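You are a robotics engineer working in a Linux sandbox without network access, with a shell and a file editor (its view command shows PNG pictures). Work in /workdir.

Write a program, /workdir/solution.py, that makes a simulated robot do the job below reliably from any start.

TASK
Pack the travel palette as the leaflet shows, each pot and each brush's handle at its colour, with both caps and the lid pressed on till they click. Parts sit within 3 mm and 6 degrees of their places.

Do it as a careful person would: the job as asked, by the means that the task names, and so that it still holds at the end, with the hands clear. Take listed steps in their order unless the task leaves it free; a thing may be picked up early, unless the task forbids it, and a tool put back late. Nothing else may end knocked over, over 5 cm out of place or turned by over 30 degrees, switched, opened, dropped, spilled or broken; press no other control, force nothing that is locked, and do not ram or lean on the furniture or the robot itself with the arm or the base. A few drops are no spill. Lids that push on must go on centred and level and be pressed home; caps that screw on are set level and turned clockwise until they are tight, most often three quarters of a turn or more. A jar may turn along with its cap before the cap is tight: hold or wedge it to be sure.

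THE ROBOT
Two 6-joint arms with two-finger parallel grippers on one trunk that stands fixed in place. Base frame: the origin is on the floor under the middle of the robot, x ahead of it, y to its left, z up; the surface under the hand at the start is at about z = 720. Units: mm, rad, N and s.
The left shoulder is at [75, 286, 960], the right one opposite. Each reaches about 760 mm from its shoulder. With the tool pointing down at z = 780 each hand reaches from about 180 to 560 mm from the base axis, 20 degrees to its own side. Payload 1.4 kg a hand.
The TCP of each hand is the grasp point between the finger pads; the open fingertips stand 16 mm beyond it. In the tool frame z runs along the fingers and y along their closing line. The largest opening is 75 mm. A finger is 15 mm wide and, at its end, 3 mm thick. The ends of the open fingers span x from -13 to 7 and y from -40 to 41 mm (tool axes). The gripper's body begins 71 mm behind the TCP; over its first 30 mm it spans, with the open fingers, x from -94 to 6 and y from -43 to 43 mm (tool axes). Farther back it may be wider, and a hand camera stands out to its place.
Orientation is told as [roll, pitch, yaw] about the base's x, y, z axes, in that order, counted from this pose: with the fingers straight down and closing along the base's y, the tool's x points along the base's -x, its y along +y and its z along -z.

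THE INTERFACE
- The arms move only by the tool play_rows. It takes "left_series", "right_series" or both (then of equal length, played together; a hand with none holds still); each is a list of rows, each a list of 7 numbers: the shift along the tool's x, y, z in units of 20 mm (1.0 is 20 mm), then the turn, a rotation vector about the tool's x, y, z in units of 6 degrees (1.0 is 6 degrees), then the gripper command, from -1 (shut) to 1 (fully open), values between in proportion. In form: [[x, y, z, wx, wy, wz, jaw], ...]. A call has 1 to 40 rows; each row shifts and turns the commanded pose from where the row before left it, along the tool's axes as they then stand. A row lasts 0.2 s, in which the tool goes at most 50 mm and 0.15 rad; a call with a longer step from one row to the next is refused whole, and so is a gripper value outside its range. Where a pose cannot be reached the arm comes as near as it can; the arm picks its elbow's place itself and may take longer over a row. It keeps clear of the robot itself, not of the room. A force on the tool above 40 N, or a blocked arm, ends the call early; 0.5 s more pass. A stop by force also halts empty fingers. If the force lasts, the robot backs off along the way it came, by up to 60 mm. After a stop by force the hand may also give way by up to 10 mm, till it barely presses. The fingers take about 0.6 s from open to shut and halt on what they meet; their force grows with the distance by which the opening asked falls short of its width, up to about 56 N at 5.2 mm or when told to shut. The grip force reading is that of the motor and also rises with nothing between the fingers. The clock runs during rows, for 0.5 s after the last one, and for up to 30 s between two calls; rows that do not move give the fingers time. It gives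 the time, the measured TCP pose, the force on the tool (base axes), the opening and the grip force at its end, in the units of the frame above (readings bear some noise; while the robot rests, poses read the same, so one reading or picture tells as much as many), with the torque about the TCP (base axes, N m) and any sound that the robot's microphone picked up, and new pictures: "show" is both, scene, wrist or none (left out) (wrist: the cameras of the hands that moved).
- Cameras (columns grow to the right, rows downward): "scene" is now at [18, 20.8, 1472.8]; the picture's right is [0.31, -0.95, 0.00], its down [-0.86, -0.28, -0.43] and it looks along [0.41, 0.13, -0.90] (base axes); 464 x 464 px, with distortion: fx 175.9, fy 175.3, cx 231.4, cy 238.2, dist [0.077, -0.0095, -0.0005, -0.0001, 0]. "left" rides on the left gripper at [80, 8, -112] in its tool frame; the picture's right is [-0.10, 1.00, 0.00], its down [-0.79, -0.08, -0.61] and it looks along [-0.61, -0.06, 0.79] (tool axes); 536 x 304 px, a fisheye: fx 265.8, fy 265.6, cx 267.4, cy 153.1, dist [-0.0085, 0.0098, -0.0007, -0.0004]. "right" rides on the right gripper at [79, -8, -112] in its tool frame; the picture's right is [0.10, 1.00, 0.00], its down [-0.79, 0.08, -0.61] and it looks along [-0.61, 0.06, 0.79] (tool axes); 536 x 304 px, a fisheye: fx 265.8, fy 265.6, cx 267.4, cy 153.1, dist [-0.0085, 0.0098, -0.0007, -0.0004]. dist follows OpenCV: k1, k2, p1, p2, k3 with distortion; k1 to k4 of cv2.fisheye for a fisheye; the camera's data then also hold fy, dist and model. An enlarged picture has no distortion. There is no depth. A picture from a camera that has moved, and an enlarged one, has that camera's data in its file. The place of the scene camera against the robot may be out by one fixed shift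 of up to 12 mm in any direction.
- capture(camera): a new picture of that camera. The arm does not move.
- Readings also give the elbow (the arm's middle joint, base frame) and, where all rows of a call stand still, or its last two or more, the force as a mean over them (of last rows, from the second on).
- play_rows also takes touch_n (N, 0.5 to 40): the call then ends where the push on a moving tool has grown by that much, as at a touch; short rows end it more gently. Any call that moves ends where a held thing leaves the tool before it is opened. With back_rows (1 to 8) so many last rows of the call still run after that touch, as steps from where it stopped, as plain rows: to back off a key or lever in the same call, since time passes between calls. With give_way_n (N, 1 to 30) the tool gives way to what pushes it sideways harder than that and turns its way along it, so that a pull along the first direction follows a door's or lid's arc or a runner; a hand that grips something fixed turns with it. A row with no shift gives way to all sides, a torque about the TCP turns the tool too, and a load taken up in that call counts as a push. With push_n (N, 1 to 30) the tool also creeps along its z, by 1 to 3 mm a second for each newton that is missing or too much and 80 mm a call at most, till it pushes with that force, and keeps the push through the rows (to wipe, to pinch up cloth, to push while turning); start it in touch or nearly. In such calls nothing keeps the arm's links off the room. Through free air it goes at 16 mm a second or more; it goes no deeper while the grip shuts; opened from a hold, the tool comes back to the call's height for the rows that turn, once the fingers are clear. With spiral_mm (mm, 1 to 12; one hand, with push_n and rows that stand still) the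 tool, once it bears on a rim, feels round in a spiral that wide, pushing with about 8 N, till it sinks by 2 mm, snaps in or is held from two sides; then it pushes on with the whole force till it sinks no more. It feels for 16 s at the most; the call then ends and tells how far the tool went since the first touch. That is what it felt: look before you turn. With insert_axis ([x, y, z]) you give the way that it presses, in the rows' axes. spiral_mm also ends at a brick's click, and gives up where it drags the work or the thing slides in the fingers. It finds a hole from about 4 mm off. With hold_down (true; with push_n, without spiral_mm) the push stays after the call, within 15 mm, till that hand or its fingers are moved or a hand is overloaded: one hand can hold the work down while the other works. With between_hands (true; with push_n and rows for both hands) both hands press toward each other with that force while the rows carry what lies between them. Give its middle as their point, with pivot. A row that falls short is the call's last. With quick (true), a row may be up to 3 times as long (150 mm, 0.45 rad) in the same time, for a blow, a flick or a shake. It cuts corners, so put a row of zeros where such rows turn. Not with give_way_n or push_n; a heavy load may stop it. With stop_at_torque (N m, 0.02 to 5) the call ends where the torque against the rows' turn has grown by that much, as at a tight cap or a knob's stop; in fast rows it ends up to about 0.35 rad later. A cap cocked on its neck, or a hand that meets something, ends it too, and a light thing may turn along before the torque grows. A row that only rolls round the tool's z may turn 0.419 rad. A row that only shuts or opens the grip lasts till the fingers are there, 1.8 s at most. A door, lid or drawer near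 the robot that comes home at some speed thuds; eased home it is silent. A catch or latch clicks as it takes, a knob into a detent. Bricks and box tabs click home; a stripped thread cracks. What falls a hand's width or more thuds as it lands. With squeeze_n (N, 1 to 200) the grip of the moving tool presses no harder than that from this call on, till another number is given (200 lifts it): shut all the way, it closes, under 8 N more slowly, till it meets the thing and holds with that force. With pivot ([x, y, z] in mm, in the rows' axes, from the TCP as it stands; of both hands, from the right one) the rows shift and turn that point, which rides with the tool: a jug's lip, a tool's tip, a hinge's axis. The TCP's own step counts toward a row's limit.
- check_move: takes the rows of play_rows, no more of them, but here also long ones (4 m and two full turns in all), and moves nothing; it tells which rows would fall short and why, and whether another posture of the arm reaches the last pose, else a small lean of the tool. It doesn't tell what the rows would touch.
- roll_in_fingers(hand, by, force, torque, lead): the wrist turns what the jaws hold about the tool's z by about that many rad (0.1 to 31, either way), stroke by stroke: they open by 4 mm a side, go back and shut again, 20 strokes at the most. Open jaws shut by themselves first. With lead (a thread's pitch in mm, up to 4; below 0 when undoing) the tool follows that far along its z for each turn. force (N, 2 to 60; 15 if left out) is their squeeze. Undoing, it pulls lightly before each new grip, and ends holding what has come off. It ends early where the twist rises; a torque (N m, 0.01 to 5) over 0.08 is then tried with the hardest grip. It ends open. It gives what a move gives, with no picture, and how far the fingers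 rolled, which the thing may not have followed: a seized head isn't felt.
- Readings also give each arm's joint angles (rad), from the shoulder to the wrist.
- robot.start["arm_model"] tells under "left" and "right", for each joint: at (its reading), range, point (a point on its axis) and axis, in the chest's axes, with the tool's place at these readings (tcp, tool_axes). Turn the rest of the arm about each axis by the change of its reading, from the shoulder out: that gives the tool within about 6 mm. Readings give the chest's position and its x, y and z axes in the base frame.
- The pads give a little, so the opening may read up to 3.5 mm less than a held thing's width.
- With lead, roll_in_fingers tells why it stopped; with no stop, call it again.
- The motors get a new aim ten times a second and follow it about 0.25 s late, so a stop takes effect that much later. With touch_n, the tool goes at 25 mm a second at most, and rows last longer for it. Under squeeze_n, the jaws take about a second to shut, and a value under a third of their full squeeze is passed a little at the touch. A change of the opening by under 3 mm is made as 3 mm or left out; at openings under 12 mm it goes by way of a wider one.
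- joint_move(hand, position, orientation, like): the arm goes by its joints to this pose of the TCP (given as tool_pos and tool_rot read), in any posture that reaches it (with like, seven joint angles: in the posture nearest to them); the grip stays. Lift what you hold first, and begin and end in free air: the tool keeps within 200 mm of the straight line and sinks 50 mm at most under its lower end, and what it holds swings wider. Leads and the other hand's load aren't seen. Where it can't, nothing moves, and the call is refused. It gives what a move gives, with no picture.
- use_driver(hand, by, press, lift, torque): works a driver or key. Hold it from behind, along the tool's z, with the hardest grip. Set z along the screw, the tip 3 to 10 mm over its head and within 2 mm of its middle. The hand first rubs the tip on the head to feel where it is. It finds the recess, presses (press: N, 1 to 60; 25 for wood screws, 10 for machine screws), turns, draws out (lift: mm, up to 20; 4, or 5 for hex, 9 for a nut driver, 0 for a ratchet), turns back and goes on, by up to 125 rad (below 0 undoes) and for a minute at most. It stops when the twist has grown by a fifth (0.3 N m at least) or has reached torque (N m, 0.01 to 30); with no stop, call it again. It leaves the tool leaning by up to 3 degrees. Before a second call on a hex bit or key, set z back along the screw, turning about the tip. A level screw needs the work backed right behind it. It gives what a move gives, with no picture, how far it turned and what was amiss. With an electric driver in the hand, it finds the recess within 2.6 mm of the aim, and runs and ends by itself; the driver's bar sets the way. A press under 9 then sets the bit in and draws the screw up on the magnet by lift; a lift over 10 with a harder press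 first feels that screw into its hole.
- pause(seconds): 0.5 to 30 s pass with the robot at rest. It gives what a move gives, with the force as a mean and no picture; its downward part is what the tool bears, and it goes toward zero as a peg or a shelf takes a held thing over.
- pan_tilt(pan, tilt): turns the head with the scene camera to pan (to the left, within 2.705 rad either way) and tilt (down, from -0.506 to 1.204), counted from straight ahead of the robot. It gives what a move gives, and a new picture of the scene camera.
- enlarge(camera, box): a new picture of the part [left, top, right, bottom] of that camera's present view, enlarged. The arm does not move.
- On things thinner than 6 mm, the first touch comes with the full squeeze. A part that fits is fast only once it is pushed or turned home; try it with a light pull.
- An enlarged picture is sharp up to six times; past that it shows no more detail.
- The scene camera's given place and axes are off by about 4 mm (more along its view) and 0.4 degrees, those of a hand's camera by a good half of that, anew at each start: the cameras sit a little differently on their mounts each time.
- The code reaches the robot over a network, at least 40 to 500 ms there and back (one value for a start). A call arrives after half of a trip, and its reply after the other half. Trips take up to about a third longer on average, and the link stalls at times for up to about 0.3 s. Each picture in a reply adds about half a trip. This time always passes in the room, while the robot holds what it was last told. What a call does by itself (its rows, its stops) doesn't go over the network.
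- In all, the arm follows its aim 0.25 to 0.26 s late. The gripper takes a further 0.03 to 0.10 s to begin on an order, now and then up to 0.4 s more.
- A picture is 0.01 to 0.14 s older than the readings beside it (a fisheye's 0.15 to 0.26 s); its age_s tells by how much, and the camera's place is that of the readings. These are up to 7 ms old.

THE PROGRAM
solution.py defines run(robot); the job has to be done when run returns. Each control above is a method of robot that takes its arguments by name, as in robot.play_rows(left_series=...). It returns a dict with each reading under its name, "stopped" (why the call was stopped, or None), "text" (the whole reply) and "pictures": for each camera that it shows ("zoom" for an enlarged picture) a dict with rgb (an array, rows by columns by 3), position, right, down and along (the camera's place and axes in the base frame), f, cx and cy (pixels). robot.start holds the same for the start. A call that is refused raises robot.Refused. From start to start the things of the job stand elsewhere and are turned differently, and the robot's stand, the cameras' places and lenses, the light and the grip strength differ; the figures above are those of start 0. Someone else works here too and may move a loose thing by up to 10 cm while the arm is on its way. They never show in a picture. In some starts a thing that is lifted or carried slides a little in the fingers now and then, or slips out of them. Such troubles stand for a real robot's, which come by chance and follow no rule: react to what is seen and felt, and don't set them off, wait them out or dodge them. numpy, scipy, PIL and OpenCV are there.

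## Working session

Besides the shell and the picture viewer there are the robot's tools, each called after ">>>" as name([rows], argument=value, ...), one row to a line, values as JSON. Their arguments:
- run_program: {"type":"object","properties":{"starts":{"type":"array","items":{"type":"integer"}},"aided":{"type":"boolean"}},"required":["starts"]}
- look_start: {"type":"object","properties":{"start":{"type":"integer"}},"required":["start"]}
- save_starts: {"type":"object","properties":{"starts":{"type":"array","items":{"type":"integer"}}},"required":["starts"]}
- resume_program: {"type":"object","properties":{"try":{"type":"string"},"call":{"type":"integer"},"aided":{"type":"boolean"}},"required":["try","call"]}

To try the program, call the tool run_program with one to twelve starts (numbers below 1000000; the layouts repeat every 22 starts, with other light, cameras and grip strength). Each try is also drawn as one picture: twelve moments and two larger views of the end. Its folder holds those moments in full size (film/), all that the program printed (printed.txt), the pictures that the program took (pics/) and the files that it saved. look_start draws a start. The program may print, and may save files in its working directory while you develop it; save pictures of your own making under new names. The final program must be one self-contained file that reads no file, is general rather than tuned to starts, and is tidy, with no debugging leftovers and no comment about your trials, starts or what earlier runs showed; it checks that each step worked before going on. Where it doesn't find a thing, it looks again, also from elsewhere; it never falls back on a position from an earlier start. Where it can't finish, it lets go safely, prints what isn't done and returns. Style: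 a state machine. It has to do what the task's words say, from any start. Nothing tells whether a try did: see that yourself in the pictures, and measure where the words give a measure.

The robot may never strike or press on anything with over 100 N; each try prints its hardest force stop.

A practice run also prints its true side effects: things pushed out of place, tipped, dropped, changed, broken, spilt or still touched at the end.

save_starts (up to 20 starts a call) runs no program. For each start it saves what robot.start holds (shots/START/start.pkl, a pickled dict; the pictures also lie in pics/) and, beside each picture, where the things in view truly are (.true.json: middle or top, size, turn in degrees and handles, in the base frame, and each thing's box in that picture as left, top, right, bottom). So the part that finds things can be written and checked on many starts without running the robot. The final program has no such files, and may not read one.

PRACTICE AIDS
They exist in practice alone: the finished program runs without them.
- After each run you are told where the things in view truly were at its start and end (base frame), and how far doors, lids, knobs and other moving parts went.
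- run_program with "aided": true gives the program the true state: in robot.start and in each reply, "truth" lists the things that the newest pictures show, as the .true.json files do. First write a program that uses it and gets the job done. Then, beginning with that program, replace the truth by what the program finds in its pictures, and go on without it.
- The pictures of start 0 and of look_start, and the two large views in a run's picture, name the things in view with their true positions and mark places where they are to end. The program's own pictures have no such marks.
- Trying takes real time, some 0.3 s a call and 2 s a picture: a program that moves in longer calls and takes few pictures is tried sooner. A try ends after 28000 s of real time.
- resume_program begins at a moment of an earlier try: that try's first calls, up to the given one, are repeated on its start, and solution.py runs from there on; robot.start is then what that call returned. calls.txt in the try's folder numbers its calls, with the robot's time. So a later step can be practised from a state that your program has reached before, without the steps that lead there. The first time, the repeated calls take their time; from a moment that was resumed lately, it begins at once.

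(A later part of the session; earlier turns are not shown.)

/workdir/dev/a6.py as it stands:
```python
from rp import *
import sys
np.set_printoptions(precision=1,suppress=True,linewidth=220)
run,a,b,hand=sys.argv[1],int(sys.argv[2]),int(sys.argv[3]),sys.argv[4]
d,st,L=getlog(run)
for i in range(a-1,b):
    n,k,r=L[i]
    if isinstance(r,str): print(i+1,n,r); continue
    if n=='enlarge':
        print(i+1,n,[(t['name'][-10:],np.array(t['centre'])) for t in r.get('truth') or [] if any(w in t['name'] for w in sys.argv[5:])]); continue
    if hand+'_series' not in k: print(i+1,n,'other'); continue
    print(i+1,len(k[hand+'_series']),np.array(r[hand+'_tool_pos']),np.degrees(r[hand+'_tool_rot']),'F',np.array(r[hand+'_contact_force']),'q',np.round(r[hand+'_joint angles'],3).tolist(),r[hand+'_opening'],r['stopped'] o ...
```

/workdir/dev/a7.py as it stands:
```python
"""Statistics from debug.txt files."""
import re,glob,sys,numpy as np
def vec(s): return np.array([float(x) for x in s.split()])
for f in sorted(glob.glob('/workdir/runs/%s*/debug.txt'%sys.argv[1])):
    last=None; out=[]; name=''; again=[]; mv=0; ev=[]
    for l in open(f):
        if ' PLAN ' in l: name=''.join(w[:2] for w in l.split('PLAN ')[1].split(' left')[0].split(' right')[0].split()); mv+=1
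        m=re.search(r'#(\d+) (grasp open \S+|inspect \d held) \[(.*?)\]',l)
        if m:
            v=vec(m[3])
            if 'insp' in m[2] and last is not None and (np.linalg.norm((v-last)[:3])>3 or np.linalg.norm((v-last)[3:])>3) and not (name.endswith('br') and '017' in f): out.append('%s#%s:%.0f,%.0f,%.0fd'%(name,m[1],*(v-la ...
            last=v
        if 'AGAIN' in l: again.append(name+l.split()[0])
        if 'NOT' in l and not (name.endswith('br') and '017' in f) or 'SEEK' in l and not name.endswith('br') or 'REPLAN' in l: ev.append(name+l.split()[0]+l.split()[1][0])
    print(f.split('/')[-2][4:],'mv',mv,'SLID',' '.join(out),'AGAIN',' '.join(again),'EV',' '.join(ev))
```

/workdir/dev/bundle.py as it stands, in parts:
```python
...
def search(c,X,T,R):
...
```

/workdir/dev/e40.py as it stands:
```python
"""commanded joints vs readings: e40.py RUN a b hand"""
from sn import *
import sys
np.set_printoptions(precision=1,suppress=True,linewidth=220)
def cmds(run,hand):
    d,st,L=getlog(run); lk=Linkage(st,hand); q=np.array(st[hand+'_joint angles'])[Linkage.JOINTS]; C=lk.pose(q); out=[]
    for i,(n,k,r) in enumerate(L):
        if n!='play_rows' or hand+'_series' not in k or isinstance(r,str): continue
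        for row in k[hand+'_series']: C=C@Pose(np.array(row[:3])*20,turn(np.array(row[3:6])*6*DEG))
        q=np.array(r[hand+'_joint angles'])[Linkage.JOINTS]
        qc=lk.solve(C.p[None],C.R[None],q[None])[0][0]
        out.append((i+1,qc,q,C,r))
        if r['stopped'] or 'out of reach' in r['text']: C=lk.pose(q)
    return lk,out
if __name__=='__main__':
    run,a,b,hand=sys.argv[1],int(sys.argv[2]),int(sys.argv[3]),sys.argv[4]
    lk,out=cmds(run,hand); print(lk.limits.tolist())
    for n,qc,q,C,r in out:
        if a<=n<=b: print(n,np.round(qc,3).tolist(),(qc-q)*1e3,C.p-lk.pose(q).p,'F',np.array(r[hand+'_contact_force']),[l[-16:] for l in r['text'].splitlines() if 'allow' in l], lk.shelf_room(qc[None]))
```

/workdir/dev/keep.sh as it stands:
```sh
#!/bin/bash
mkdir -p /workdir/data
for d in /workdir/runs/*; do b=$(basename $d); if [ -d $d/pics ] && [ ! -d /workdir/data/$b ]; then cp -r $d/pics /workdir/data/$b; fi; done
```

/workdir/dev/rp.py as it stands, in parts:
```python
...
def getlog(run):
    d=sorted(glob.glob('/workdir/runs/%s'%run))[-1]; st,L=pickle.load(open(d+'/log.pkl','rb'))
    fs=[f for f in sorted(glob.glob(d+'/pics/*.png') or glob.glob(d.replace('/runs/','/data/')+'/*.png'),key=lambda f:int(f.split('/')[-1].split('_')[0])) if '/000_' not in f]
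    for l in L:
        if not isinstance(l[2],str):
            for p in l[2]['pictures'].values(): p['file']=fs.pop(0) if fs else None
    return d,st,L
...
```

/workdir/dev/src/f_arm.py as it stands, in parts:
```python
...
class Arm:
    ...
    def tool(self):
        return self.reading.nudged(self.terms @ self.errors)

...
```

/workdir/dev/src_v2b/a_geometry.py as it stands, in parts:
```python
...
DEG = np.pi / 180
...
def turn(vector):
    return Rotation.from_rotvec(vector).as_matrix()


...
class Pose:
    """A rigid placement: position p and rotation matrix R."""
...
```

>>> run_program(starts=[221,222,227,233,234,236,237,238,240,241,225,228], aided=true)

```text
start 221: the program ran to its end; ended at 1284 s after 358 calls; force stops 0; side effects: sky palette blue pot on the floor; picture: runs/021_start221/film.png
truly, at the start (base frame, mm): cobalt blue pot middle [350.0, -265.0, 745.0], turned -90.0 degrees; lamp black pot middle [545.0, -332.0, 747.0], turned -90.0 degrees; sap green pot middle [415.0, -332.0, 747.0], turned -90.0 degrees; cadmium red pot middle [480.0, -265.0, 747.0], turned -90.0 degrees; titanium white pot middle [350.0, -332.0, 745.0], turned -90.0 degrees; burnt sienna pot middle [415.0, -265.0, 747.0], turned -90.0 degrees; raw sienna pot middle [569.0, -278.0, 747.0], turned -173.0 degrees; lemon yellow pot middle [480.0, -332.0, 747.0], turned -90.0 degrees; short flat brush middle [408.0, -166.0, 749.0], turned -90.0 degrees; fan blender brush middle [407.0, -119.0, 749.0], turned -90.0 degrees; sable brush middle [408.0, -211.0, 749.0], turned -90.0 degrees; blue pot cap middle [285.0, -265.0, 735.0], turned -90.0 degrees; white pot cap middle [241.0, -346.0, 732.0], turned -152.0 degrees; travel palette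 lid middle [389.0, 436.0, 752.0], turned -4.0 degrees; palette tray middle [415.0, 80.0, 742.0], turned -90.0 degrees; palette board middle [415.0, 80.0, 735.0], turned -90.0 degrees
truly, at the end (base frame, mm): cobalt blue pot middle [350.0, -753.0, 17.0], turned -92.0 degrees; lamp black pot middle [490.0, 148.0, 751.0], turned -114.0 degrees; sap green pot middle [491.0, 94.0, 751.0], turned -54.0 degrees; cadmium red pot middle [491.0, 41.0, 751.0], turned -54.0 degrees; titanium white pot middle [350.0, -332.0, 745.0], turned -90.0 degrees; burnt sienna pot middle [415.0, -265.0, 747.0], turned -90.0 degrees; raw sienna pot middle [569.0, -278.0, 747.0], turned -172.0 degrees; lemon yellow pot middle [480.0, -332.0, 747.0], turned -90.0 degrees; short flat brush middle [408.0, -166.0, 749.0], turned -90.0 degrees; fan blender brush middle [407.0, -119.0, 749.0], turned -90.0 degrees; sable brush middle [408.0, -211.0, 749.0], turned -90.0 degrees; blue pot cap middle [285.0, -265.0, 735.0], turned -90.0 degrees; white pot cap middle [241.0, -346.0, 732.0], turned -152.0 degrees; travel palette lid middle [389.0, 436.0, 752.0], turned -4.0 degrees; folded blue t-shirt middle [434.0, -564.0, 749.0], turned -89.0 degrees
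Trouble in approach: the cobalt blue pot isn't where it was
Trouble in approach: the cobalt blue pot isn't where it was
Trouble in approach: the cobalt blue pot isn't where it was
Trouble in approach: the cobalt blue pot isn't where it was
Not done: cobalt blue pot, lemon yellow pot, raw sienna pot, burnt sienna pot, titanium white pot, white pot c
END calls 358 time 1267 cpu 518 packed 3

start 222: the program ran to its end; ended at 859 s after 585 calls; force stops 0; side effects: none; picture: runs/021_start222/film.png
truly, at the start (base frame, mm): cobalt blue pot middle [350.0, -215.0, 745.0], turned -90.0 degrees; lamp black pot middle [566.0, -297.0, 747.0], turned -17.0 degrees; sap green pot middle [404.0, -294.0, 747.0], turned -44.0 degrees; cadmium red pot middle [480.0, -215.0, 747.0], turned -90.0 degrees; titanium white pot middle [326.0, -294.0, 745.0], turned -57.0 degrees; burnt sienna pot middle [415.0, -215.0, 747.0], turned -90.0 degrees; raw sienna pot middle [545.0, -215.0, 747.0], turned -90.0 degrees; lemon yellow pot middle [480.0, -282.0, 747.0], turned -90.0 degrees; short flat brush middle [408.0, -116.0, 749.0], turned -90.0 degrees; fan blender brush middle [407.0, -69.0, 749.0], turned -90.0 degrees; sable brush middle [408.0, -161.0, 749.0], turned -90.0 degrees; blue pot cap middle [294.0, -222.0, 735.0], turned 16.0 degrees; white pot cap middle [245.0, -293.0, 733.0], turned 123.0 degrees; travel palette lid middle [415.0, 445.0, 753.0], turned 0.0 degrees; palette tray middle [415.0, 130.0, 742.0], turned -90.0 degrees; palette board middle [415.0, 130.0, 735.0], turned -90.0 degrees
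truly, at the end (base frame, mm): cobalt blue pot middle [491.0, 252.0, 749.0], turned -66.0 degrees; lamp black pot middle [490.0, 198.0, 751.0], turned 138.0 degrees; sap green pot middle [489.0, 144.0, 751.0], turned 16.0 degrees; cadmium red pot middle [491.0, 92.0, 751.0], turned -66.0 degrees; titanium white pot middle [340.0, 252.0, 749.0], turned -45.0 degrees; burnt sienna pot middle [341.0, 199.0, 751.0], turned -42.0 degrees; raw sienna pot middle [340.0, 145.0, 751.0], turned -42.0 degrees; lemon yellow pot middle [340.0, 91.0, 751.0], turned -42.0 degrees; short flat brush middle [415.0, 44.0, 748.0], turned -90.0 degrees; fan blender brush middle [415.0, 19.0, 748.0], turned -90.0 degrees; sable brush middle [416.0, -7.0, 748.0], turned -90.0 degrees; blue pot cap middle [491.0, 252.0, 764.0], turned 88.0 degrees; white pot cap middle [340.0, 252.0, 764.0], turned 113.0 degrees; travel palette lid middle [415.0, 130.0, 771.0], turned -90.0 degrees
END calls 585 time 858 cpu 95 packed 14

start 227: the program ran to its end; ended at 875 s after 569 calls; force stops 0; side effects: none; picture: runs/021_start227/film.png
truly, at the start (base frame, mm): cobalt blue pot middle [350.0, -65.0, 745.0], turned -90.0 degrees; lamp black pot middle [545.0, -132.0, 747.0], turned -90.0 degrees; sap green pot middle [415.0, -132.0, 747.0], turned -90.0 degrees; cadmium red pot middle [480.0, -65.0, 747.0], turned -90.0 degrees; titanium white pot middle [350.0, -132.0, 745.0], turned -90.0 degrees; burnt sienna pot middle [415.0, -65.0, 747.0], turned -90.0 degrees; raw sienna pot middle [560.0, -46.0, 747.0], turned -37.0 degrees; lemon yellow pot middle [480.0, -132.0, 747.0], turned -90.0 degrees; short flat brush middle [408.0, 34.0, 749.0], turned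 -90.0 degrees; fan blender brush middle [407.0, 81.0, 749.0], turned -90.0 degrees; sable brush middle [408.0, -11.0, 749.0], turned -90.0 degrees; blue pot cap middle [267.0, -30.0, 735.0], turned -136.0 degrees; white pot cap middle [263.0, -160.0, 733.0], turned -88.0 degrees; travel palette lid middle [415.0, 595.0, 753.0], turned 0.0 degrees; palette tray middle [415.0, 280.0, 742.0], turned -90.0 degrees; palette board middle [415.0, 280.0, 735.0], turned -90.0 degrees
truly, at the end (base frame, mm): cobalt blue pot middle [489.0, 403.0, 749.0], turned -30.0 degrees; lamp black pot middle [489.0, 348.0, 751.0], turned 102.0 degrees; sap green pot middle [491.0, 295.0, 751.0], turned -42.0 degrees; cadmium red pot middle [491.0, 241.0, 751.0], turned -5.0 degrees; titanium white pot middle [339.0, 403.0, 749.0], turned 30.0 degrees; burnt sienna pot middle [339.0, 348.0, 751.0], turned 91.0 degrees; raw sienna pot middle [341.0, 295.0, 751.0], turned 94.0 degrees; lemon yellow pot middle [340.0, 242.0, 751.0], turned 103.0 degrees; short flat brush middle [416.0, 195.0, 748.0], turned -90.0 degrees; fan blender brush middle [417.0, 168.0, 748.0], turned -90.0 degrees; sable brush middle [415.0, 142.0, 748.0], turned -90.0 degrees; blue pot cap middle [489.0, 403.0, 764.0], turned -64.0 degrees; white pot cap middle [339.0, 403.0, 764.0], turned -42.0 degrees; travel palette lid middle [415.0, 280.0, 771.0], turned -90.0 degrees
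END calls 569 time 875 cpu 97 packed 14

start 233: the program ran to its end; ended at 952 s after 567 calls; force stops 0; side effects: none; picture: runs/021_start233/film.png
truly, at the start (base frame, mm): cobalt blue pot middle [350.0, -265.0, 745.0], turned -90.0 degrees; lamp black pot middle [534.0, -335.0, 747.0], turned 95.0 degrees; sap green pot middle [415.0, -332.0, 747.0], turned -90.0 degrees; cadmium red pot middle [480.0, -265.0, 747.0], turned -90.0 degrees; titanium white pot middle [350.0, -332.0, 745.0], turned -90.0 degrees; burnt sienna pot middle [415.0, -265.0, 747.0], turned -90.0 degrees; raw sienna pot middle [543.0, -252.0, 747.0], turned -91.0 degrees; lemon yellow pot middle [480.0, -332.0, 747.0], turned -90.0 degrees; short flat brush middle [408.0, -166.0, 749.0], turned -90.0 degrees; fan blender brush middle [407.0, -119.0, 749.0], turned -90.0 degrees; sable brush middle [408.0, -211.0, 749.0], turned -90.0 degrees; blue pot cap middle [285.0, -265.0, 735.0], turned -90.0 degrees; white pot cap middle [285.0, -332.0, 735.0], turned -90.0 degrees; travel palette lid middle [415.0, 395.0, 753.0], turned 0.0 degrees; palette tray middle [415.0, 80.0, 742.0], turned -90.0 degrees; palette board middle [415.0, 80.0, 735.0], turned -90.0 degrees
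truly, at the end (base frame, mm): cobalt blue pot middle [490.0, 202.0, 749.0], turned -17.0 degrees; lamp black pot middle [491.0, 147.0, 751.0], turned -145.0 degrees; sap green pot middle [491.0, 96.0, 751.0], turned -55.0 degrees; cadmium red pot middle [491.0, 40.0, 751.0], turned -54.0 degrees; titanium white pot middle [340.0, 202.0, 749.0], turned -28.0 degrees; burnt sienna pot middle [341.0, 150.0, 751.0], turned -54.0 degrees; raw sienna pot middle [341.0, 96.0, 751.0], turned -67.0 degrees; lemon yellow pot middle [341.0, 41.0, 751.0], turned -42.0 degrees; short flat brush middle [415.0, -5.0, 748.0], turned -90.0 degrees; fan blender brush middle [415.0, -31.0, 748.0], turned -90.0 degrees; sable brush middle [416.0, -57.0, 748.0], turned -90.0 degrees; blue pot cap middle [490.0, 202.0, 764.0], turned 175.0 degrees; white pot cap middle [340.0, 202.0, 764.0], turned 45.0 degrees; travel palette lid middle [415.0, 80.0, 771.0], turned -90.0 degrees; folded blue t-shirt middle [434.0, -564.0, 749.0], turned -89.0 degrees
Trouble in carry: the part slipped out of the right hand
END calls 567 time 951 cpu 103 packed 14

start 234: the program ran to its end; ended at 1010 s after 688 calls; force stops 0; side effects: none; picture: runs/021_start234/film.png
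truly, at the start (base frame, mm): cobalt blue pot middle [350.0, -115.0, 745.0], turned -90.0 degrees; lamp black pot middle [545.0, -182.0, 747.0], turned -90.0 degrees; sap green pot middle [415.0, -182.0, 747.0], turned -90.0 degrees; cadmium red pot middle [480.0, -115.0, 747.0], turned -90.0 degrees; titanium white pot middle [350.0, -182.0, 745.0], turned -90.0 degrees; burnt sienna pot middle [415.0, -115.0, 747.0], turned -90.0 degrees; raw sienna pot middle [619.0, -126.0, 737.0], turned -89.0 degrees; lemon yellow pot middle [480.0, -182.0, 747.0], turned -90.0 degrees; short flat brush middle [408.0, -16.0, 749.0], turned -90.0 degrees; fan blender brush middle [407.0, 31.0, 749.0], turned -90.0 degrees; sable brush middle [408.0, -61.0, 749.0], turned -90.0 degrees; blue pot cap middle [246.0, -84.0, 734.0], turned -173.0 degrees; white pot cap middle [243.0, -193.0, 732.0], turned 19.0 degrees; travel palette lid middle [415.0, 545.0, 753.0], turned 0.0 degrees; palette tray middle [415.0, 230.0, 742.0], turned -90.0 degrees; palette board middle [415.0, 230.0, 735.0], turned -90.0 degrees
truly, at the end (base frame, mm): cobalt blue pot middle [490.0, 352.0, 749.0], turned -78.0 degrees; lamp black pot middle [490.0, 298.0, 751.0], turned -78.0 degrees; sap green pot middle [489.0, 244.0, 751.0], turned 6.0 degrees; cadmium red pot middle [490.0, 191.0, 751.0], turned 18.0 degrees; titanium white pot middle [341.0, 352.0, 749.0], turned -65.0 degrees; burnt sienna pot middle [341.0, 298.0, 751.0], turned -42.0 degrees; raw sienna pot middle [340.0, 244.0, 751.0], turned 89.0 degrees; lemon yellow pot middle [341.0, 192.0, 751.0], turned -54.0 degrees; short flat brush middle [414.0, 145.0, 748.0], turned -90.0 degrees; fan blender brush middle [414.0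, 118.0, 748.0], turned -90.0 degrees; sable brush middle [416.0, 93.0, 748.0], turned -90.0 degrees; blue pot cap middle [490.0, 352.0, 764.0], turned 150.0 degrees; white pot cap middle [341.0, 352.0, 764.0], turned 45.0 degrees; travel palette lid middle [415.0, 230.0, 771.0], turned -90.0 degrees
Trouble in grasp: the left arm was held up: left hand out of reach, approached as far as the arm can: row 1 (r
END calls 688 time 1010 cpu 145 packed 14

start 236: the program ran to its end; ended at 1030 s after 726 calls; force stops 0; side effects: none; picture: runs/021_start236/film.png
truly, at the start (base frame, mm): cobalt blue pot middle [400.0, -215.0, 745.0], turned -90.0 degrees; lamp black pot middle [595.0, -282.0, 747.0], turned -90.0 degrees; sap green pot middle [465.0, -282.0, 747.0], turned -90.0 degrees; cadmium red pot middle [557.0, -206.0, 747.0], turned 96.0 degrees; titanium white pot middle [383.0, -308.0, 745.0], turned -179.0 degrees; burnt sienna pot middle [465.0, -215.0, 747.0], turned -90.0 degrees; raw sienna pot middle [666.0, -192.0, 738.0], turned 124.0 degrees; lemon yellow pot middle [530.0, -282.0, 747.0], turned -90.0 degrees; short flat brush middle [458.0, -116.0, 749.0], turned -90.0 degrees; fan blender brush middle [457.0, -69.0, 749.0], turned -90.0 degrees; sable brush middle [458.0, -161.0, 749.0], turned -90.0 degrees; blue pot cap middle [339.0, -202.0, 735.0], turned 6.0 degrees; white pot cap middle [303.0, -276.0, 735.0], turned -1.0 degrees; travel palette lid middle [465.0, 445.0, 753.0], turned 0.0 degrees; palette tray middle [465.0, 130.0, 742.0], turned -90.0 degrees; palette board middle [465.0, 130.0, 735.0], turned -90.0 degrees
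truly, at the end (base frame, mm): cobalt blue pot middle [541.0, 252.0, 749.0], turned -114.0 degrees; lamp black pot middle [541.0, 198.0, 751.0], turned -54.0 degrees; sap green pot middle [541.0, 144.0, 751.0], turned -78.0 degrees; cadmium red pot middle [540.0, 91.0, 751.0], turned 107.0 degrees; titanium white pot middle [390.0, 252.0, 749.0], turned 158.0 degrees; burnt sienna pot middle [389.0, 198.0, 751.0], turned -42.0 degrees; raw sienna pot middle [391.0, 145.0, 751.0], turned 112.0 degrees; lemon yellow pot middle [391.0, 91.0, 751.0], turned -42.0 degrees; short flat brush middle [466.0, 45.0, 748.0], turned -90.0 degrees; fan blender brush middle [464.0, 18.0, 748.0], turned -90.0 degrees; sable brush middle [465.0, -8.0, 748.0], turned -90.0 degrees; blue pot cap middle [541.0, 252.0, 764.0], turned -15.0 degrees; white pot cap middle [390.0, 252.0, 764.0], turned -47.0 degrees; travel palette lid middle [465.0, 130.0, 771.0], turned -90.0 degrees
END calls 726 time 1030 cpu 111 packed 14

start 237: the program ran to its end; ended at 1054 s after 599 calls; force stops 0; side effects: none; picture: runs/021_start237/film.png
truly, at the start (base frame, mm): cobalt blue pot middle [350.0, -115.0, 745.0], turned -90.0 degrees; lamp black pot middle [545.0, -182.0, 747.0], turned -90.0 degrees; sap green pot middle [415.0, -182.0, 747.0], turned -90.0 degrees; cadmium red pot middle [480.0, -115.0, 747.0], turned -90.0 degrees; titanium white pot middle [350.0, -182.0, 745.0], turned -90.0 degrees; burnt sienna pot middle [415.0, -115.0, 747.0], turned -90.0 degrees; raw sienna pot middle [579.0, -124.0, 747.0], turned -152.0 degrees; lemon yellow pot middle [480.0, -182.0, 747.0], turned -90.0 degrees; short flat brush middle [408.0, -16.0, 749.0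], turned -90.0 degrees; fan blender brush middle [407.0, 31.0, 749.0], turned -90.0 degrees; sable brush middle [408.0, -61.0, 749.0], turned -90.0 degrees; blue pot cap middle [285.0, -115.0, 735.0], turned -90.0 degrees; white pot cap middle [241.0, -168.0, 732.0], turned 102.0 degrees; travel palette lid middle [415.0, 545.0, 753.0], turned 0.0 degrees; palette tray middle [415.0, 230.0, 742.0], turned -90.0 degrees; palette board middle [415.0, 230.0, 735.0], turned -90.0 degrees
truly, at the end (base frame, mm): cobalt blue pot middle [490.0, 354.0, 749.0], turned -78.0 degrees; lamp black pot middle [490.0, 298.0, 751.0], turned -67.0 degrees; sap green pot middle [491.0, 244.0, 751.0], turned -5.0 degrees; cadmium red pot middle [490.0, 191.0, 751.0], turned 18.0 degrees; titanium white pot middle [341.0, 352.0, 749.0], turned -66.0 degrees; burnt sienna pot middle [341.0, 299.0, 751.0], turned -42.0 degrees; raw sienna pot middle [341.0, 245.0, 751.0], turned 4.0 degrees; lemon yellow pot middle [341.0, 191.0, 751.0], turned -42.0 degrees; short flat brush middle [414.0, 145.0, 748.0], turned -90.0 degrees; fan blender brush middle [415.0, 119.0, 748.0], turned -90.0 degrees; sable brush middle [416.0, 93.0, 748.0], turned -90.0 degrees; blue pot cap middle [490.0, 354.0, 764.0], turned -18.0 degrees; white pot cap middle [341.0, 352.0, 764.0], turned -173.0 degrees; travel palette lid middle [416.0, 230.0, 771.0], turned -90.0 degrees
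END calls 599 time 1053 cpu 96 packed 14

start 238: the program ran to its end; ended at 743 s after 530 calls; force stops 0; side effects: none; picture: runs/021_start238/film.png
truly, at the start (base frame, mm): cobalt blue pot middle [350.0, -115.0, 745.0], turned -90.0 degrees; lamp black pot middle [543.0, -200.0, 747.0], turned -123.0 degrees; sap green pot middle [415.0, -182.0, 747.0], turned -90.0 degrees; cadmium red pot middle [491.0, -100.0, 747.0], turned 175.0 degrees; titanium white pot middle [350.0, -182.0, 745.0], turned -90.0 degrees; burnt sienna pot middle [415.0, -115.0, 747.0], turned -90.0 degrees; raw sienna pot middle [618.0, -50.0, 738.0], turned 142.0 degrees; lemon yellow pot middle [480.0, -182.0, 747.0], turned -90.0 degrees; short flat brush middle [408.0, -16.0, 749.0], turned -90.0 degrees; fan blender brush middle [407.0, 31.0, 749.0], turned -90.0 degrees; sable brush middle [408.0, -61.0, 749.0], turned -90.0 degrees; blue pot cap middle [272.0, -76.0, 735.0], turned -99.0 degrees; white pot cap middle [268.0, -198.0, 735.0], turned 56.0 degrees; travel palette lid middle [415.0, 545.0, 753.0], turned 0.0 degrees; palette tray middle [415.0, 230.0, 742.0], turned -90.0 degrees; palette board middle [415.0, 230.0, 735.0], turned -90.0 degrees
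truly, at the end (base frame, mm): cobalt blue pot middle [490.0, 352.0, 749.0], turned -66.0 degrees; lamp black pot middle [491.0, 298.0, 751.0], turned -14.0 degrees; sap green pot middle [489.0, 244.0, 751.0], turned 19.0 degrees; cadmium red pot middle [491.0, 190.0, 751.0], turned -101.0 degrees; titanium white pot middle [340.0, 352.0, 749.0], turned -66.0 degrees; burnt sienna pot middle [341.0, 298.0, 751.0], turned -42.0 degrees; raw sienna pot middle [341.0, 245.0, 751.0], turned -85.0 degrees; lemon yellow pot middle [341.0, 191.0, 751.0], turned -42.0 degrees; short flat brush middle [414.0, 145.0, 748.0], turned -90.0 degrees; fan blender brush middle [414.0, 119.0, 748.0], turned -90.0 degrees; sable brush middle [415.0, 93.0, 748.0], turned -90.0 degrees; blue pot cap middle [490.0, 352.0, 764.0], turned -26.0 degrees; white pot cap middle [340.0, 352.0, 764.0], turned 21.0 degrees; travel palette lid middle [415.0, 230.0, 771.0], turned -90.0 degrees
END calls 530 time 743 cpu 89 packed 14

start 240: the program ran to its end; ended at 1075 s after 565 calls; force stops 0; side effects: none; picture: runs/021_start240/film.png
truly, at the start (base frame, mm): cobalt blue pot middle [300.0, -65.0, 745.0], turned -90.0 degrees; lamp black pot middle [507.0, -138.0, 747.0], turned -89.0 degrees; sap green pot middle [365.0, -132.0, 747.0], turned -90.0 degrees; cadmium red pot middle [430.0, -65.0, 747.0], turned -90.0 degrees; titanium white pot middle [300.0, -132.0, 745.0], turned -90.0 degrees; burnt sienna pot middle [365.0, -65.0, 747.0], turned -90.0 degrees; raw sienna pot middle [568.0, -63.0, 737.0], turned 84.0 degrees; lemon yellow pot middle [430.0, -132.0, 747.0], turned -90.0 degrees; short flat brush middle [358.0, 34.0, 749.0], turned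 -90.0 degrees; fan blender brush middle [357.0, 81.0, 749.0], turned -90.0 degrees; sable brush middle [358.0, -11.0, 749.0], turned -90.0 degrees; blue pot cap middle [195.0, -60.0, 733.0], turned -60.0 degrees; white pot cap middle [235.0, -132.0, 735.0], turned -90.0 degrees; travel palette lid middle [365.0, 595.0, 753.0], turned 0.0 degrees; palette tray middle [365.0, 280.0, 742.0], turned -90.0 degrees; palette board middle [365.0, 280.0, 735.0], turned -90.0 degrees
truly, at the end (base frame, mm): cobalt blue pot middle [441.0, 403.0, 749.0], turned -66.0 degrees; lamp black pot middle [442.0, 347.0, 751.0], turned -40.0 degrees; sap green pot middle [442.0, 294.0, 751.0], turned -30.0 degrees; cadmium red pot middle [441.0, 240.0, 751.0], turned -6.0 degrees; titanium white pot middle [291.0, 401.0, 749.0], turned 18.0 degrees; burnt sienna pot middle [292.0, 349.0, 751.0], turned 43.0 degrees; raw sienna pot middle [292.0, 294.0, 751.0], turned -137.0 degrees; lemon yellow pot middle [291.0, 241.0, 751.0], turned -102.0 degrees; short flat brush middle [365.0, 195.0, 748.0], turned -90.0 degrees; fan blender brush middle [365.0, 169.0, 748.0], turned -90.0 degrees; sable brush middle [367.0, 142.0, 748.0], turned -90.0 degrees; blue pot cap middle [441.0, 403.0, 764.0], turned -40.0 degrees; white pot cap middle [291.0, 401.0, 764.0], turned -102.0 degrees; travel palette lid middle [366.0, 280.0, 771.0], turned -90.0 degrees
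END calls 565 time 1074 cpu 145 packed 14

start 241: the program ran to its end; ended at 1067 s after 731 calls; force stops 0; side effects: none; picture: runs/021_start241/film.png
truly, at the start (base frame, mm): cobalt blue pot middle [400.0, -215.0, 745.0], turned -90.0 degrees; lamp black pot middle [619.0, -287.0, 747.0], turned 163.0 degrees; sap green pot middle [465.0, -282.0, 747.0], turned -90.0 degrees; cadmium red pot middle [530.0, -215.0, 747.0], turned -90.0 degrees; titanium white pot middle [400.0, -282.0, 745.0], turned -90.0 degrees; burnt sienna pot middle [465.0, -215.0, 747.0], turned -90.0 degrees; raw sienna pot middle [669.0, -207.0, 738.0], turned -13.0 degrees; lemon yellow pot middle [530.0, -282.0, 747.0], turned -90.0 degrees; short flat brush middle [458.0, -116.0, 749.0], turned -90.0 degrees; fan blender brush middle [457.0, -69.0, 749.0], turned -90.0 degrees; sable brush middle [458.0, -161.0, 749.0], turned -90.0 degrees; blue pot cap middle [338.0, -181.0, 735.0], turned -157.0 degrees; white pot cap middle [339.0, -271.0, 735.0], turned -157.0 degrees; travel palette lid middle [465.0, 445.0, 753.0], turned 0.0 degrees; palette tray middle [465.0, 130.0, 742.0], turned -90.0 degrees; palette board middle [465.0, 130.0, 735.0], turned -90.0 degrees
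truly, at the end (base frame, mm): cobalt blue pot middle [539.0, 252.0, 749.0], turned -30.0 degrees; lamp black pot middle [539.0, 199.0, 751.0], turned -112.0 degrees; sap green pot middle [541.0, 144.0, 751.0], turned -30.0 degrees; cadmium red pot middle [540.0, 90.0, 751.0], turned -42.0 degrees; titanium white pot middle [391.0, 253.0, 749.0], turned -65.0 degrees; burnt sienna pot middle [389.0, 198.0, 751.0], turned -42.0 degrees; raw sienna pot middle [391.0, 144.0, 751.0], turned -25.0 degrees; lemon yellow pot middle [390.0, 90.0, 751.0], turned -42.0 degrees; short flat brush middle [464.0, 44.0, 748.0], turned -90.0 degrees; fan blender brush middle [465.0, 18.0, 748.0], turned -90.0 degrees; sable brush middle [467.0, -7.0, 748.0], turned -90.0 degrees; blue pot cap middle [539.0, 252.0, 764.0], turned -158.0 degrees; white pot cap middle [391.0, 253.0, 764.0], turned -121.0 degrees; travel palette lid middle [465.0, 130.0, 771.0], turned -90.0 degrees
END calls 731 time 1066 cpu 114 packed 14

start 225: the program ran to its end; ended at 1099 s after 664 calls; force stops 0; side effects: none; picture: runs/021_start225/film.png
truly, at the start (base frame, mm): cobalt blue pot middle [347.0, -278.0, 745.0], turned 93.0 degrees; lamp black pot middle [626.0, -354.0, 737.0], turned 84.0 degrees; sap green pot middle [415.0, -332.0, 747.0], turned -90.0 degrees; cadmium red pot middle [480.0, -265.0, 747.0], turned -90.0 degrees; titanium white pot middle [350.0, -332.0, 745.0], turned -90.0 degrees; burnt sienna pot middle [415.0, -265.0, 747.0], turned -90.0 degrees; raw sienna pot middle [617.0, -264.0, 738.0], turned -120.0 degrees; lemon yellow pot middle [480.0, -332.0, 747.0], turned -90.0 degrees; short flat brush middle [408.0, -166.0, 749.0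], turned -90.0 degrees; fan blender brush middle [407.0, -119.0, 749.0], turned -90.0 degrees; sable brush middle [408.0, -211.0, 749.0], turned -90.0 degrees; blue pot cap middle [266.0, -242.0, 735.0], turned 147.0 degrees; white pot cap middle [285.0, -332.0, 735.0], turned -90.0 degrees; travel palette lid middle [415.0, 395.0, 753.0], turned 0.0 degrees; palette tray middle [415.0, 80.0, 742.0], turned -90.0 degrees; palette board middle [415.0, 80.0, 735.0], turned -90.0 degrees
truly, at the end (base frame, mm): cobalt blue pot middle [489.0, 202.0, 749.0], turned 92.0 degrees; lamp black pot middle [489.0, 149.0, 751.0], turned -145.0 degrees; sap green pot middle [491.0, 96.0, 751.0], turned -54.0 degrees; cadmium red pot middle [490.0, 40.0, 751.0], turned -54.0 degrees; titanium white pot middle [340.0, 203.0, 749.0], turned -29.0 degrees; burnt sienna pot middle [340.0, 149.0, 751.0], turned -66.0 degrees; raw sienna pot middle [340.0, 95.0, 751.0], turned -120.0 degrees; lemon yellow pot middle [341.0, 41.0, 751.0], turned -42.0 degrees; short flat brush middle [415.0, -5.0, 748.0], turned -90.0 degrees; fan blender brush middle [415.0, -31.0, 748.0], turned -90.0 degrees; sable brush middle [416.0, -57.0, 748.0], turned -90.0 degrees; blue pot cap middle [489.0, 202.0, 764.0], turned 63.0 degrees; white pot cap middle [340.0, 203.0, 764.0], turned -80.0 degrees; travel palette lid middle [415.0, 80.0, 771.0], turned -90.0 degrees; folded blue t-shirt middle [434.0, -564.0, 749.0], turned -89.0 degrees
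END calls 664 time 1099 cpu 139 packed 14

start 228: the program ran to its end; ended at 833 s after 577 calls; force stops 0; side effects: none; picture: runs/021_start228/film.png
truly, at the start (base frame, mm): cobalt blue pot middle [400.0, -65.0, 745.0], turned -90.0 degrees; lamp black pot middle [595.0, -132.0, 747.0], turned -90.0 degrees; sap green pot middle [465.0, -132.0, 747.0], turned -90.0 degrees; cadmium red pot middle [530.0, -65.0, 747.0], turned -90.0 degrees; titanium white pot middle [400.0, -132.0, 745.0], turned -90.0 degrees; burnt sienna pot middle [465.0, -65.0, 747.0], turned -90.0 degrees; raw sienna pot middle [622.0, -40.0, 747.0], turned -165.0 degrees; lemon yellow pot middle [530.0, -132.0, 747.0], turned -90.0 degrees; short flat brush middle [458.0, 34.0, 749.0], turned -90.0 degrees; fan blender brush middle [457.0, 81.0, 749.0], turned -90.0 degrees; sable brush middle [458.0, -11.0, 749.0], turned -90.0 degrees; blue pot cap middle [315.0, -67.0, 735.0], turned 119.0 degrees; white pot cap middle [349.0, -143.0, 735.0], turned -9.0 degrees; travel palette lid middle [465.0, 595.0, 753.0], turned 0.0 degrees; palette tray middle [465.0, 280.0, 742.0], turned -90.0 degrees; palette board middle [465.0, 280.0, 735.0], turned -90.0 degrees
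truly, at the end (base frame, mm): cobalt blue pot middle [541.0, 402.0, 749.0], turned -30.0 degrees; lamp black pot middle [541.0, 349.0, 751.0], turned -42.0 degrees; sap green pot middle [539.0, 295.0, 751.0], turned -42.0 degrees; cadmium red pot middle [541.0, 241.0, 751.0], turned -18.0 degrees; titanium white pot middle [390.0, 401.0, 749.0], turned -77.0 degrees; burnt sienna pot middle [391.0, 348.0, 751.0], turned -54.0 degrees; raw sienna pot middle [390.0, 295.0, 751.0], turned -70.0 degrees; lemon yellow pot middle [389.0, 241.0, 751.0], turned 6.0 degrees; short flat brush middle [465.0, 194.0, 748.0], turned -90.0 degrees; fan blender brush middle [466.0, 169.0, 748.0], turned -90.0 degrees; sable brush middle [465.0, 143.0, 748.0], turned -90.0 degrees; blue pot cap middle [541.0, 402.0, 764.0], turned -145.0 degrees; white pot cap middle [390.0, 401.0, 764.0], turned -69.0 degrees; travel palette lid middle [465.0, 280.0, 771.0], turned -90.0 degrees
END calls 577 time 833 cpu 88 packed 14
```

```bash
cd /workdir/dev; export OMP_NUM_THREADS=1; ./keep.sh; df -h /workdir | tail -1; python a7.py 021 | cut -c1-200; sed -n '/PLAN cobalt/,$p' ../runs/021_start221/debug.txt | cut -c1-150 | head -40; grep -B8 -A3 Trouble ../runs/021_start234/debug.txt | cut -c1-260
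```

```text
/dev/vda        252G  6.5G   75G   8% /
start221 mv 20 SLID  AGAIN  EV coblpo#189S coblpo#206S coblpo#221S coblpo#236S coblpo#251S coblpo#266S coblpo#281S coblpo#294S coblpo#309S coblpo#327S coblpo#347S
start222 mv 20 SLID  AGAIN busipo#291 EV 
start225 mv 23 SLID  AGAIN  EV sabr#585V
start227 mv 22 SLID  AGAIN  EV fablbr#500V
start228 mv 20 SLID  AGAIN whpoca#402 EV 
start233 mv 20 SLID  AGAIN  EV blpoca#452S
start234 mv 26 SLID  AGAIN tiwhpo#387 blpoca#531 EV 
start236 mv 25 SLID  AGAIN  EV fablbr#628V
start237 mv 21 SLID whpoca#404:-2,3,0d AGAIN leyepo#256 tiwhpo#378 EV 
start238 mv 19 SLID  AGAIN  EV 
start240 mv 21 SLID blpoca#370:-2,6,-16d AGAIN  EV whpoca#358S sabr#502V
start241 mv 25 SLID  AGAIN rasipo#324 rasipo#335 EV shflbr#601V
#139 251s PLAN cobalt blue pot right 12/0>36/0 [283.6 -47.1 747.2]
  #141 track A0 s0.83 c0.68 [ 1.  -0.6  0. ] z747.3 tilt0
  #144 track A0 s0.89 c0.63 [ 0.4  0.1 -0. ] z747.2 tilt0
  #147 lower from [0. 0.] to [ 0.5  0.1  0.  -0.1  0. ] gap 0.0 F 0.9
  #148 grasp open 32.6 [-1.2  0.  -0.7 -0.   0.1 -0.1]
  #150 inspect 1 held [-1.5  0.1 -1.1 -0.   0.1 -0.1] to go [ -0.8  -1.1 -41.8  -0.3  -0.2  -0.1] misfit 1.5
  #157 lower from [ 0.3 -0.6] to [-0.  -0.8 -0.1  0.1  0.2] gap 8.9 F 6.0
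  #162 track A1 s0.86 c0.73 [0.6 0.  0. ] z747.3 tilt0
#163 291s PLAN cobalt blue pot left -155/15>-36/14 final
  #165 track A1 s0.86 c0.72 [-0.7 -0.3  0. ] z747.3 tilt0
  #168 track A1 s0.84 c0.70 [-0.1 -0.2  0. ] z747.3 tilt0
  #172 lower from [0. 0.] to [ 0.7 -0.6 -0.1 -0.2 -0. ] gap 0.1 F 0.4
  #173 grasp open 33.0 [-0.3  0.  -0.9  0.  -0.1  0. ]
   #174 {'stopped': 'stopped in row 12 (left hand): the held thing left the tool; the commanded pose is now the measured one', 'heard': 'thud, thud'}
Trouble in carry: the part slipped out of the left hand
#182 SURVEY tray [423.7  71.6 729. ] lost ['cobalt blue pot'] packed 3
  #184 track A1 NONE
  #187 track A1 NONE
  #189 track A1 s0.49 c0.83 [ 13.  -58.7 -53.4] z757.9 tilt116
#189 SEEK cobalt blue pot choose
#190 388s PLAN cobalt blue pot right 75/16>59/-10 [283.1 -97.  745.9]
  #192 track A1 s0.40 c0.81 [25.   9.3  2. ] z759.9 tilt122
#192 393s PLAN cobalt blue pot right 82/-21>29/0 [ 282.6 -147.   746.8]
  #194 track A1 NONE
Trouble in approach: the cobalt blue pot isn't where it was
#202 SURVEY tray [423.7  71.6 729. ] lost ['cobalt blue pot'] packed 3
  #204 track A1 NONE
  #206 track A1 s0.40 c0.82 [22.7 -9.5 14.7] z774.6 tilt118
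#206 SEEK cobalt blue pot choose
#207 480s PLAN cobalt blue pot left -10/13>-59/14 [ 282.6 -147.   745.9]
  #209 track A1 NONE
Trouble in approach: the cobalt blue pot isn't where it was
#217 SURVEY tray [423.7  71.6 729. ] lost ['cobalt blue pot'] packed 3
  #219 track A1 NONE
  #221 track A1 s0.48 c0.83 [-10.4  -5.5  19.2] z793.7 tilt119
#221 SEEK cobalt blue pot choose
#222 564s PLAN cobalt blue pot left -9/13>-59/14 [ 282.6 -147.   745.9]
  #224 track A1 NONE
Trouble in approach: the cobalt blue pot isn't where it was
#232 SURVEY tray [423.7  71.6 729. ] lost ['cobalt blue pot'] packed 3
  #459 press True [ 0.3  0.8 -5.7 -0.8 -0.4 -0. ] F 20.9
  #465 track A1 s0.91 c0.57 [0.2 0.3 0. ] z764.2 tilt0
  #465 VERIFY white pot cap ok [ 0.2  0.3  0.  -0.   0.  -0. ]
#465 685s PLAN blue pot cap left 0/-19>36/-22 [276.2  -1.4 738.2]
  #467 track A0 s0.93 c0.85 [-0.2  0.7 -2.3] z735.2 tilt28
#467 694s PLAN blue pot cap left -169/17>-108/33 [276.2  -1.4 738.2]
  #469 track A0 s0.85 c0.84 [ 1.  -1.  -0.1] z735.1 tilt27
  #472 track A0 s0.81 c0.84 [ 0.6 -0.4  1.1] z736.3 tilt28
Trouble in grasp: the left arm was held up: left hand out of reach, approached as far as the arm can: row 1 (row 1: the arm would meet the robot's body; short by 4.0 mm and 0.017 rad)
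#482 SURVEY tray [416.9 217.5 729. ] lost [] packed 9
#482 729s PLAN blue pot cap left 0/-19>36/-22 [276.2  -1.4 738.2]
  #484 track A0 s0.93 c0.85 [ 0.3  1.4 -1.5] z735.5 tilt27
```

```bash
cd /workdir/dev; export OMP_NUM_THREADS=1; cat > e46.py <<'EOF'
"""all slips: row, height, speed"""
from e40 import *
import glob,os,re
for d in sorted(glob.glob('/workdir/runs/01[2-9]_*')+glob.glob('/workdir/runs/02*_*')):
    if not os.path.exists(d+'/log.pkl'): continue
    run=d.split('/')[-1]; _,st,L=getlog(run)
    for i,(n,k,r) in enumerate(L):
        if isinstance(r,str) or 'left the tool' not in str(r.get('stopped')): continue
        hand='left' if 'left_series' in k else 'right'; row=int(re.search(r'row (\d+)',r['stopped'])[1]) if 'row' in r['stopped'] else 0
        j=i-1
        while isinstance(L[j][2],str) or hand+'_tool_pos' not in L[j][2]: j-=1
        C=tool(L[j][2],hand); ps=[C.p]
        for w in k[hand+'_series']: C=C@Pose(np.array(w[:3])*20,turn(np.array(w[3:6])*6*DEG)); ps.append(C.p)
        print(run,i+1,hand,'row',row,'of',len(ps)-1,'dt %.1f'%(r['time_s']-L[j][2]['time_s']),'from',ps[0],'at',np.array(r[hand+'_tool_pos'])-ps[0],'v',ps[row]-ps[max(row-1,0)],r.get('heard'),L[j][2][hand+'_opening'])
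EOF
python e46.py; python a6.py 021_start221 173 190 left cobalt | cut -c1-150
```

```text
016_start5 111 right row 9 of 26 dt 2.9 from [ 271.  -135.9  753.7] at [-0.2 -0.3 85.4] v [ -2.3   9.2 -12.1] None 34.0
016_start5 127 right row 8 of 26 dt 3.5 from [ 277.8 -187.2  752.5] at [ 3.1  1.8 65.7] v [ 1.   4.5 -4.9] None 33.8
017_start19 286 left row 8 of 25 dt 3.5 from [324.9   1.  760.5] at [13.3 22.3 48.7] v [ 6.5 11.7  0.1] None 33.9
017_start2 334 right row 8 of 24 dt 2.6 from [ 414.6 -213.1  761.3] at [ 6.5  9.  68.9] v [12.2 27.8 -0.2] None 33.9
019_start17 621 left row 10 of 31 dt 3.9 from [ 342.  -178.3  762. ] at [48.7 55.8 68. ] v [19.4 26.8  2.4] None 32.7
020_start223 698 left row 8 of 29 dt 3.2 from [464.9 446.6 779.5] at [-1.2 -3.3 96.8] v [-1.9 -0.8 17.3] None 13.8
020_start224 210 left row 14 of 27 dt 4.8 from [ 442.8 -131.   771.6] at [117.5 189.2  61. ] v [12.  30.7 -0.5] None 33.0
021_start221 174 left row 12 of 30 dt 3.7 from [276.3 -35.5 761.7] at [65.6 42.2 63.4] v [13.  10.4 -0.2] thud, thud 33.0
021_start233 163 right row 8 of 18 dt 2.9 from [ 348.6 -264.2  759.6] at [ 4.6 30.4 49.5] v [ 1.2 28.8  0.6] None 32.7
173 2 [276.3 -35.5 761.7] [  -1.6  -13.8 -154.4] F [ 0.1 -0.8  1.5] q [1.007, 0.756, 0.0, 1.665, 0.778, 1.335, -1.698] 33.0 
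174 30 [341.9   6.7 825.1] [  -1.7  -11.4 -127.3] F [-1.7  2.5  0.2] q [0.827, 0.654, 0.0, 1.559, 0.923, 1.37, -1.396] 13.1 stopped in row 12 (left ha
175 2 [341.7   6.5 825. ] [  -1.7  -11.5 -127.3] F [ 0.5  0.8 -0.2] q [0.829, 0.654, 0.0, 1.559, 0.922, 1.368, -1.396] 0.0 
176 2 [341.6   6.5 825. ] [  -1.7  -11.5 -127.3] F [-1.1  0.5  0. ] q [0.829, 0.654, 0.0, 1.559, 0.922, 1.368, -1.396] 41.3 
177 6 [341.3   7.8 853.1] [  -2.   -11.4 -127.2] F [ 0.6 -0.1 -0.8] q [0.827, 0.616, 0.0, 1.503, 1.021, 1.368, -1.396] 41.3 
178 40 [ 23.  590.2 949.1] [ 1.9  1.5 90.6] F [-0.3  2.1  0.8] q [-1.665, 0.272, 0.0, 1.642, 1.25, 1.606, -0.084] 41.3 
179 play_rows other
180 enlarge [('t blue pot', array([ 350., -753.,   17.]))]
181 enlarge [('t blue pot', array([ 350., -753.,   17.]))]
182 enlarge [('t blue pot', array([ 350., -753.,   17.]))]
183 play_rows other
184 enlarge [('t blue pot', array([ 350., -753.,   17.]))]
185 play_rows other
186 32 [385.6  39.4 844.2] [  0.8   0.9 -36.7] F [-0.4  0.5  0.8] q [0.677, 0.848, 0.0, 1.168, 1.143, 1.583, 0.037] 74.9 
187 enlarge [('t blue pot', array([ 350., -753.,   17.]))]
188 20 [248.8  63.2 841.7] [  0.2   1.7 -99.2] F [-0.5 -0.2  0.7] q [1.005, 0.386, 0.0, 1.939, 0.838, 1.592, -0.724] 74.9 
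189 enlarge [('t blue pot', array([ 350., -753.,   17.]))]
190 27 [290.3 447.6 927.9] [ 1.9  1.8 31.5] F [ 0.6  0.1 -0.4] q [-0.55, 0.222, 0.0, 1.794, 1.159, 1.604, 0.0] 74.9 
```

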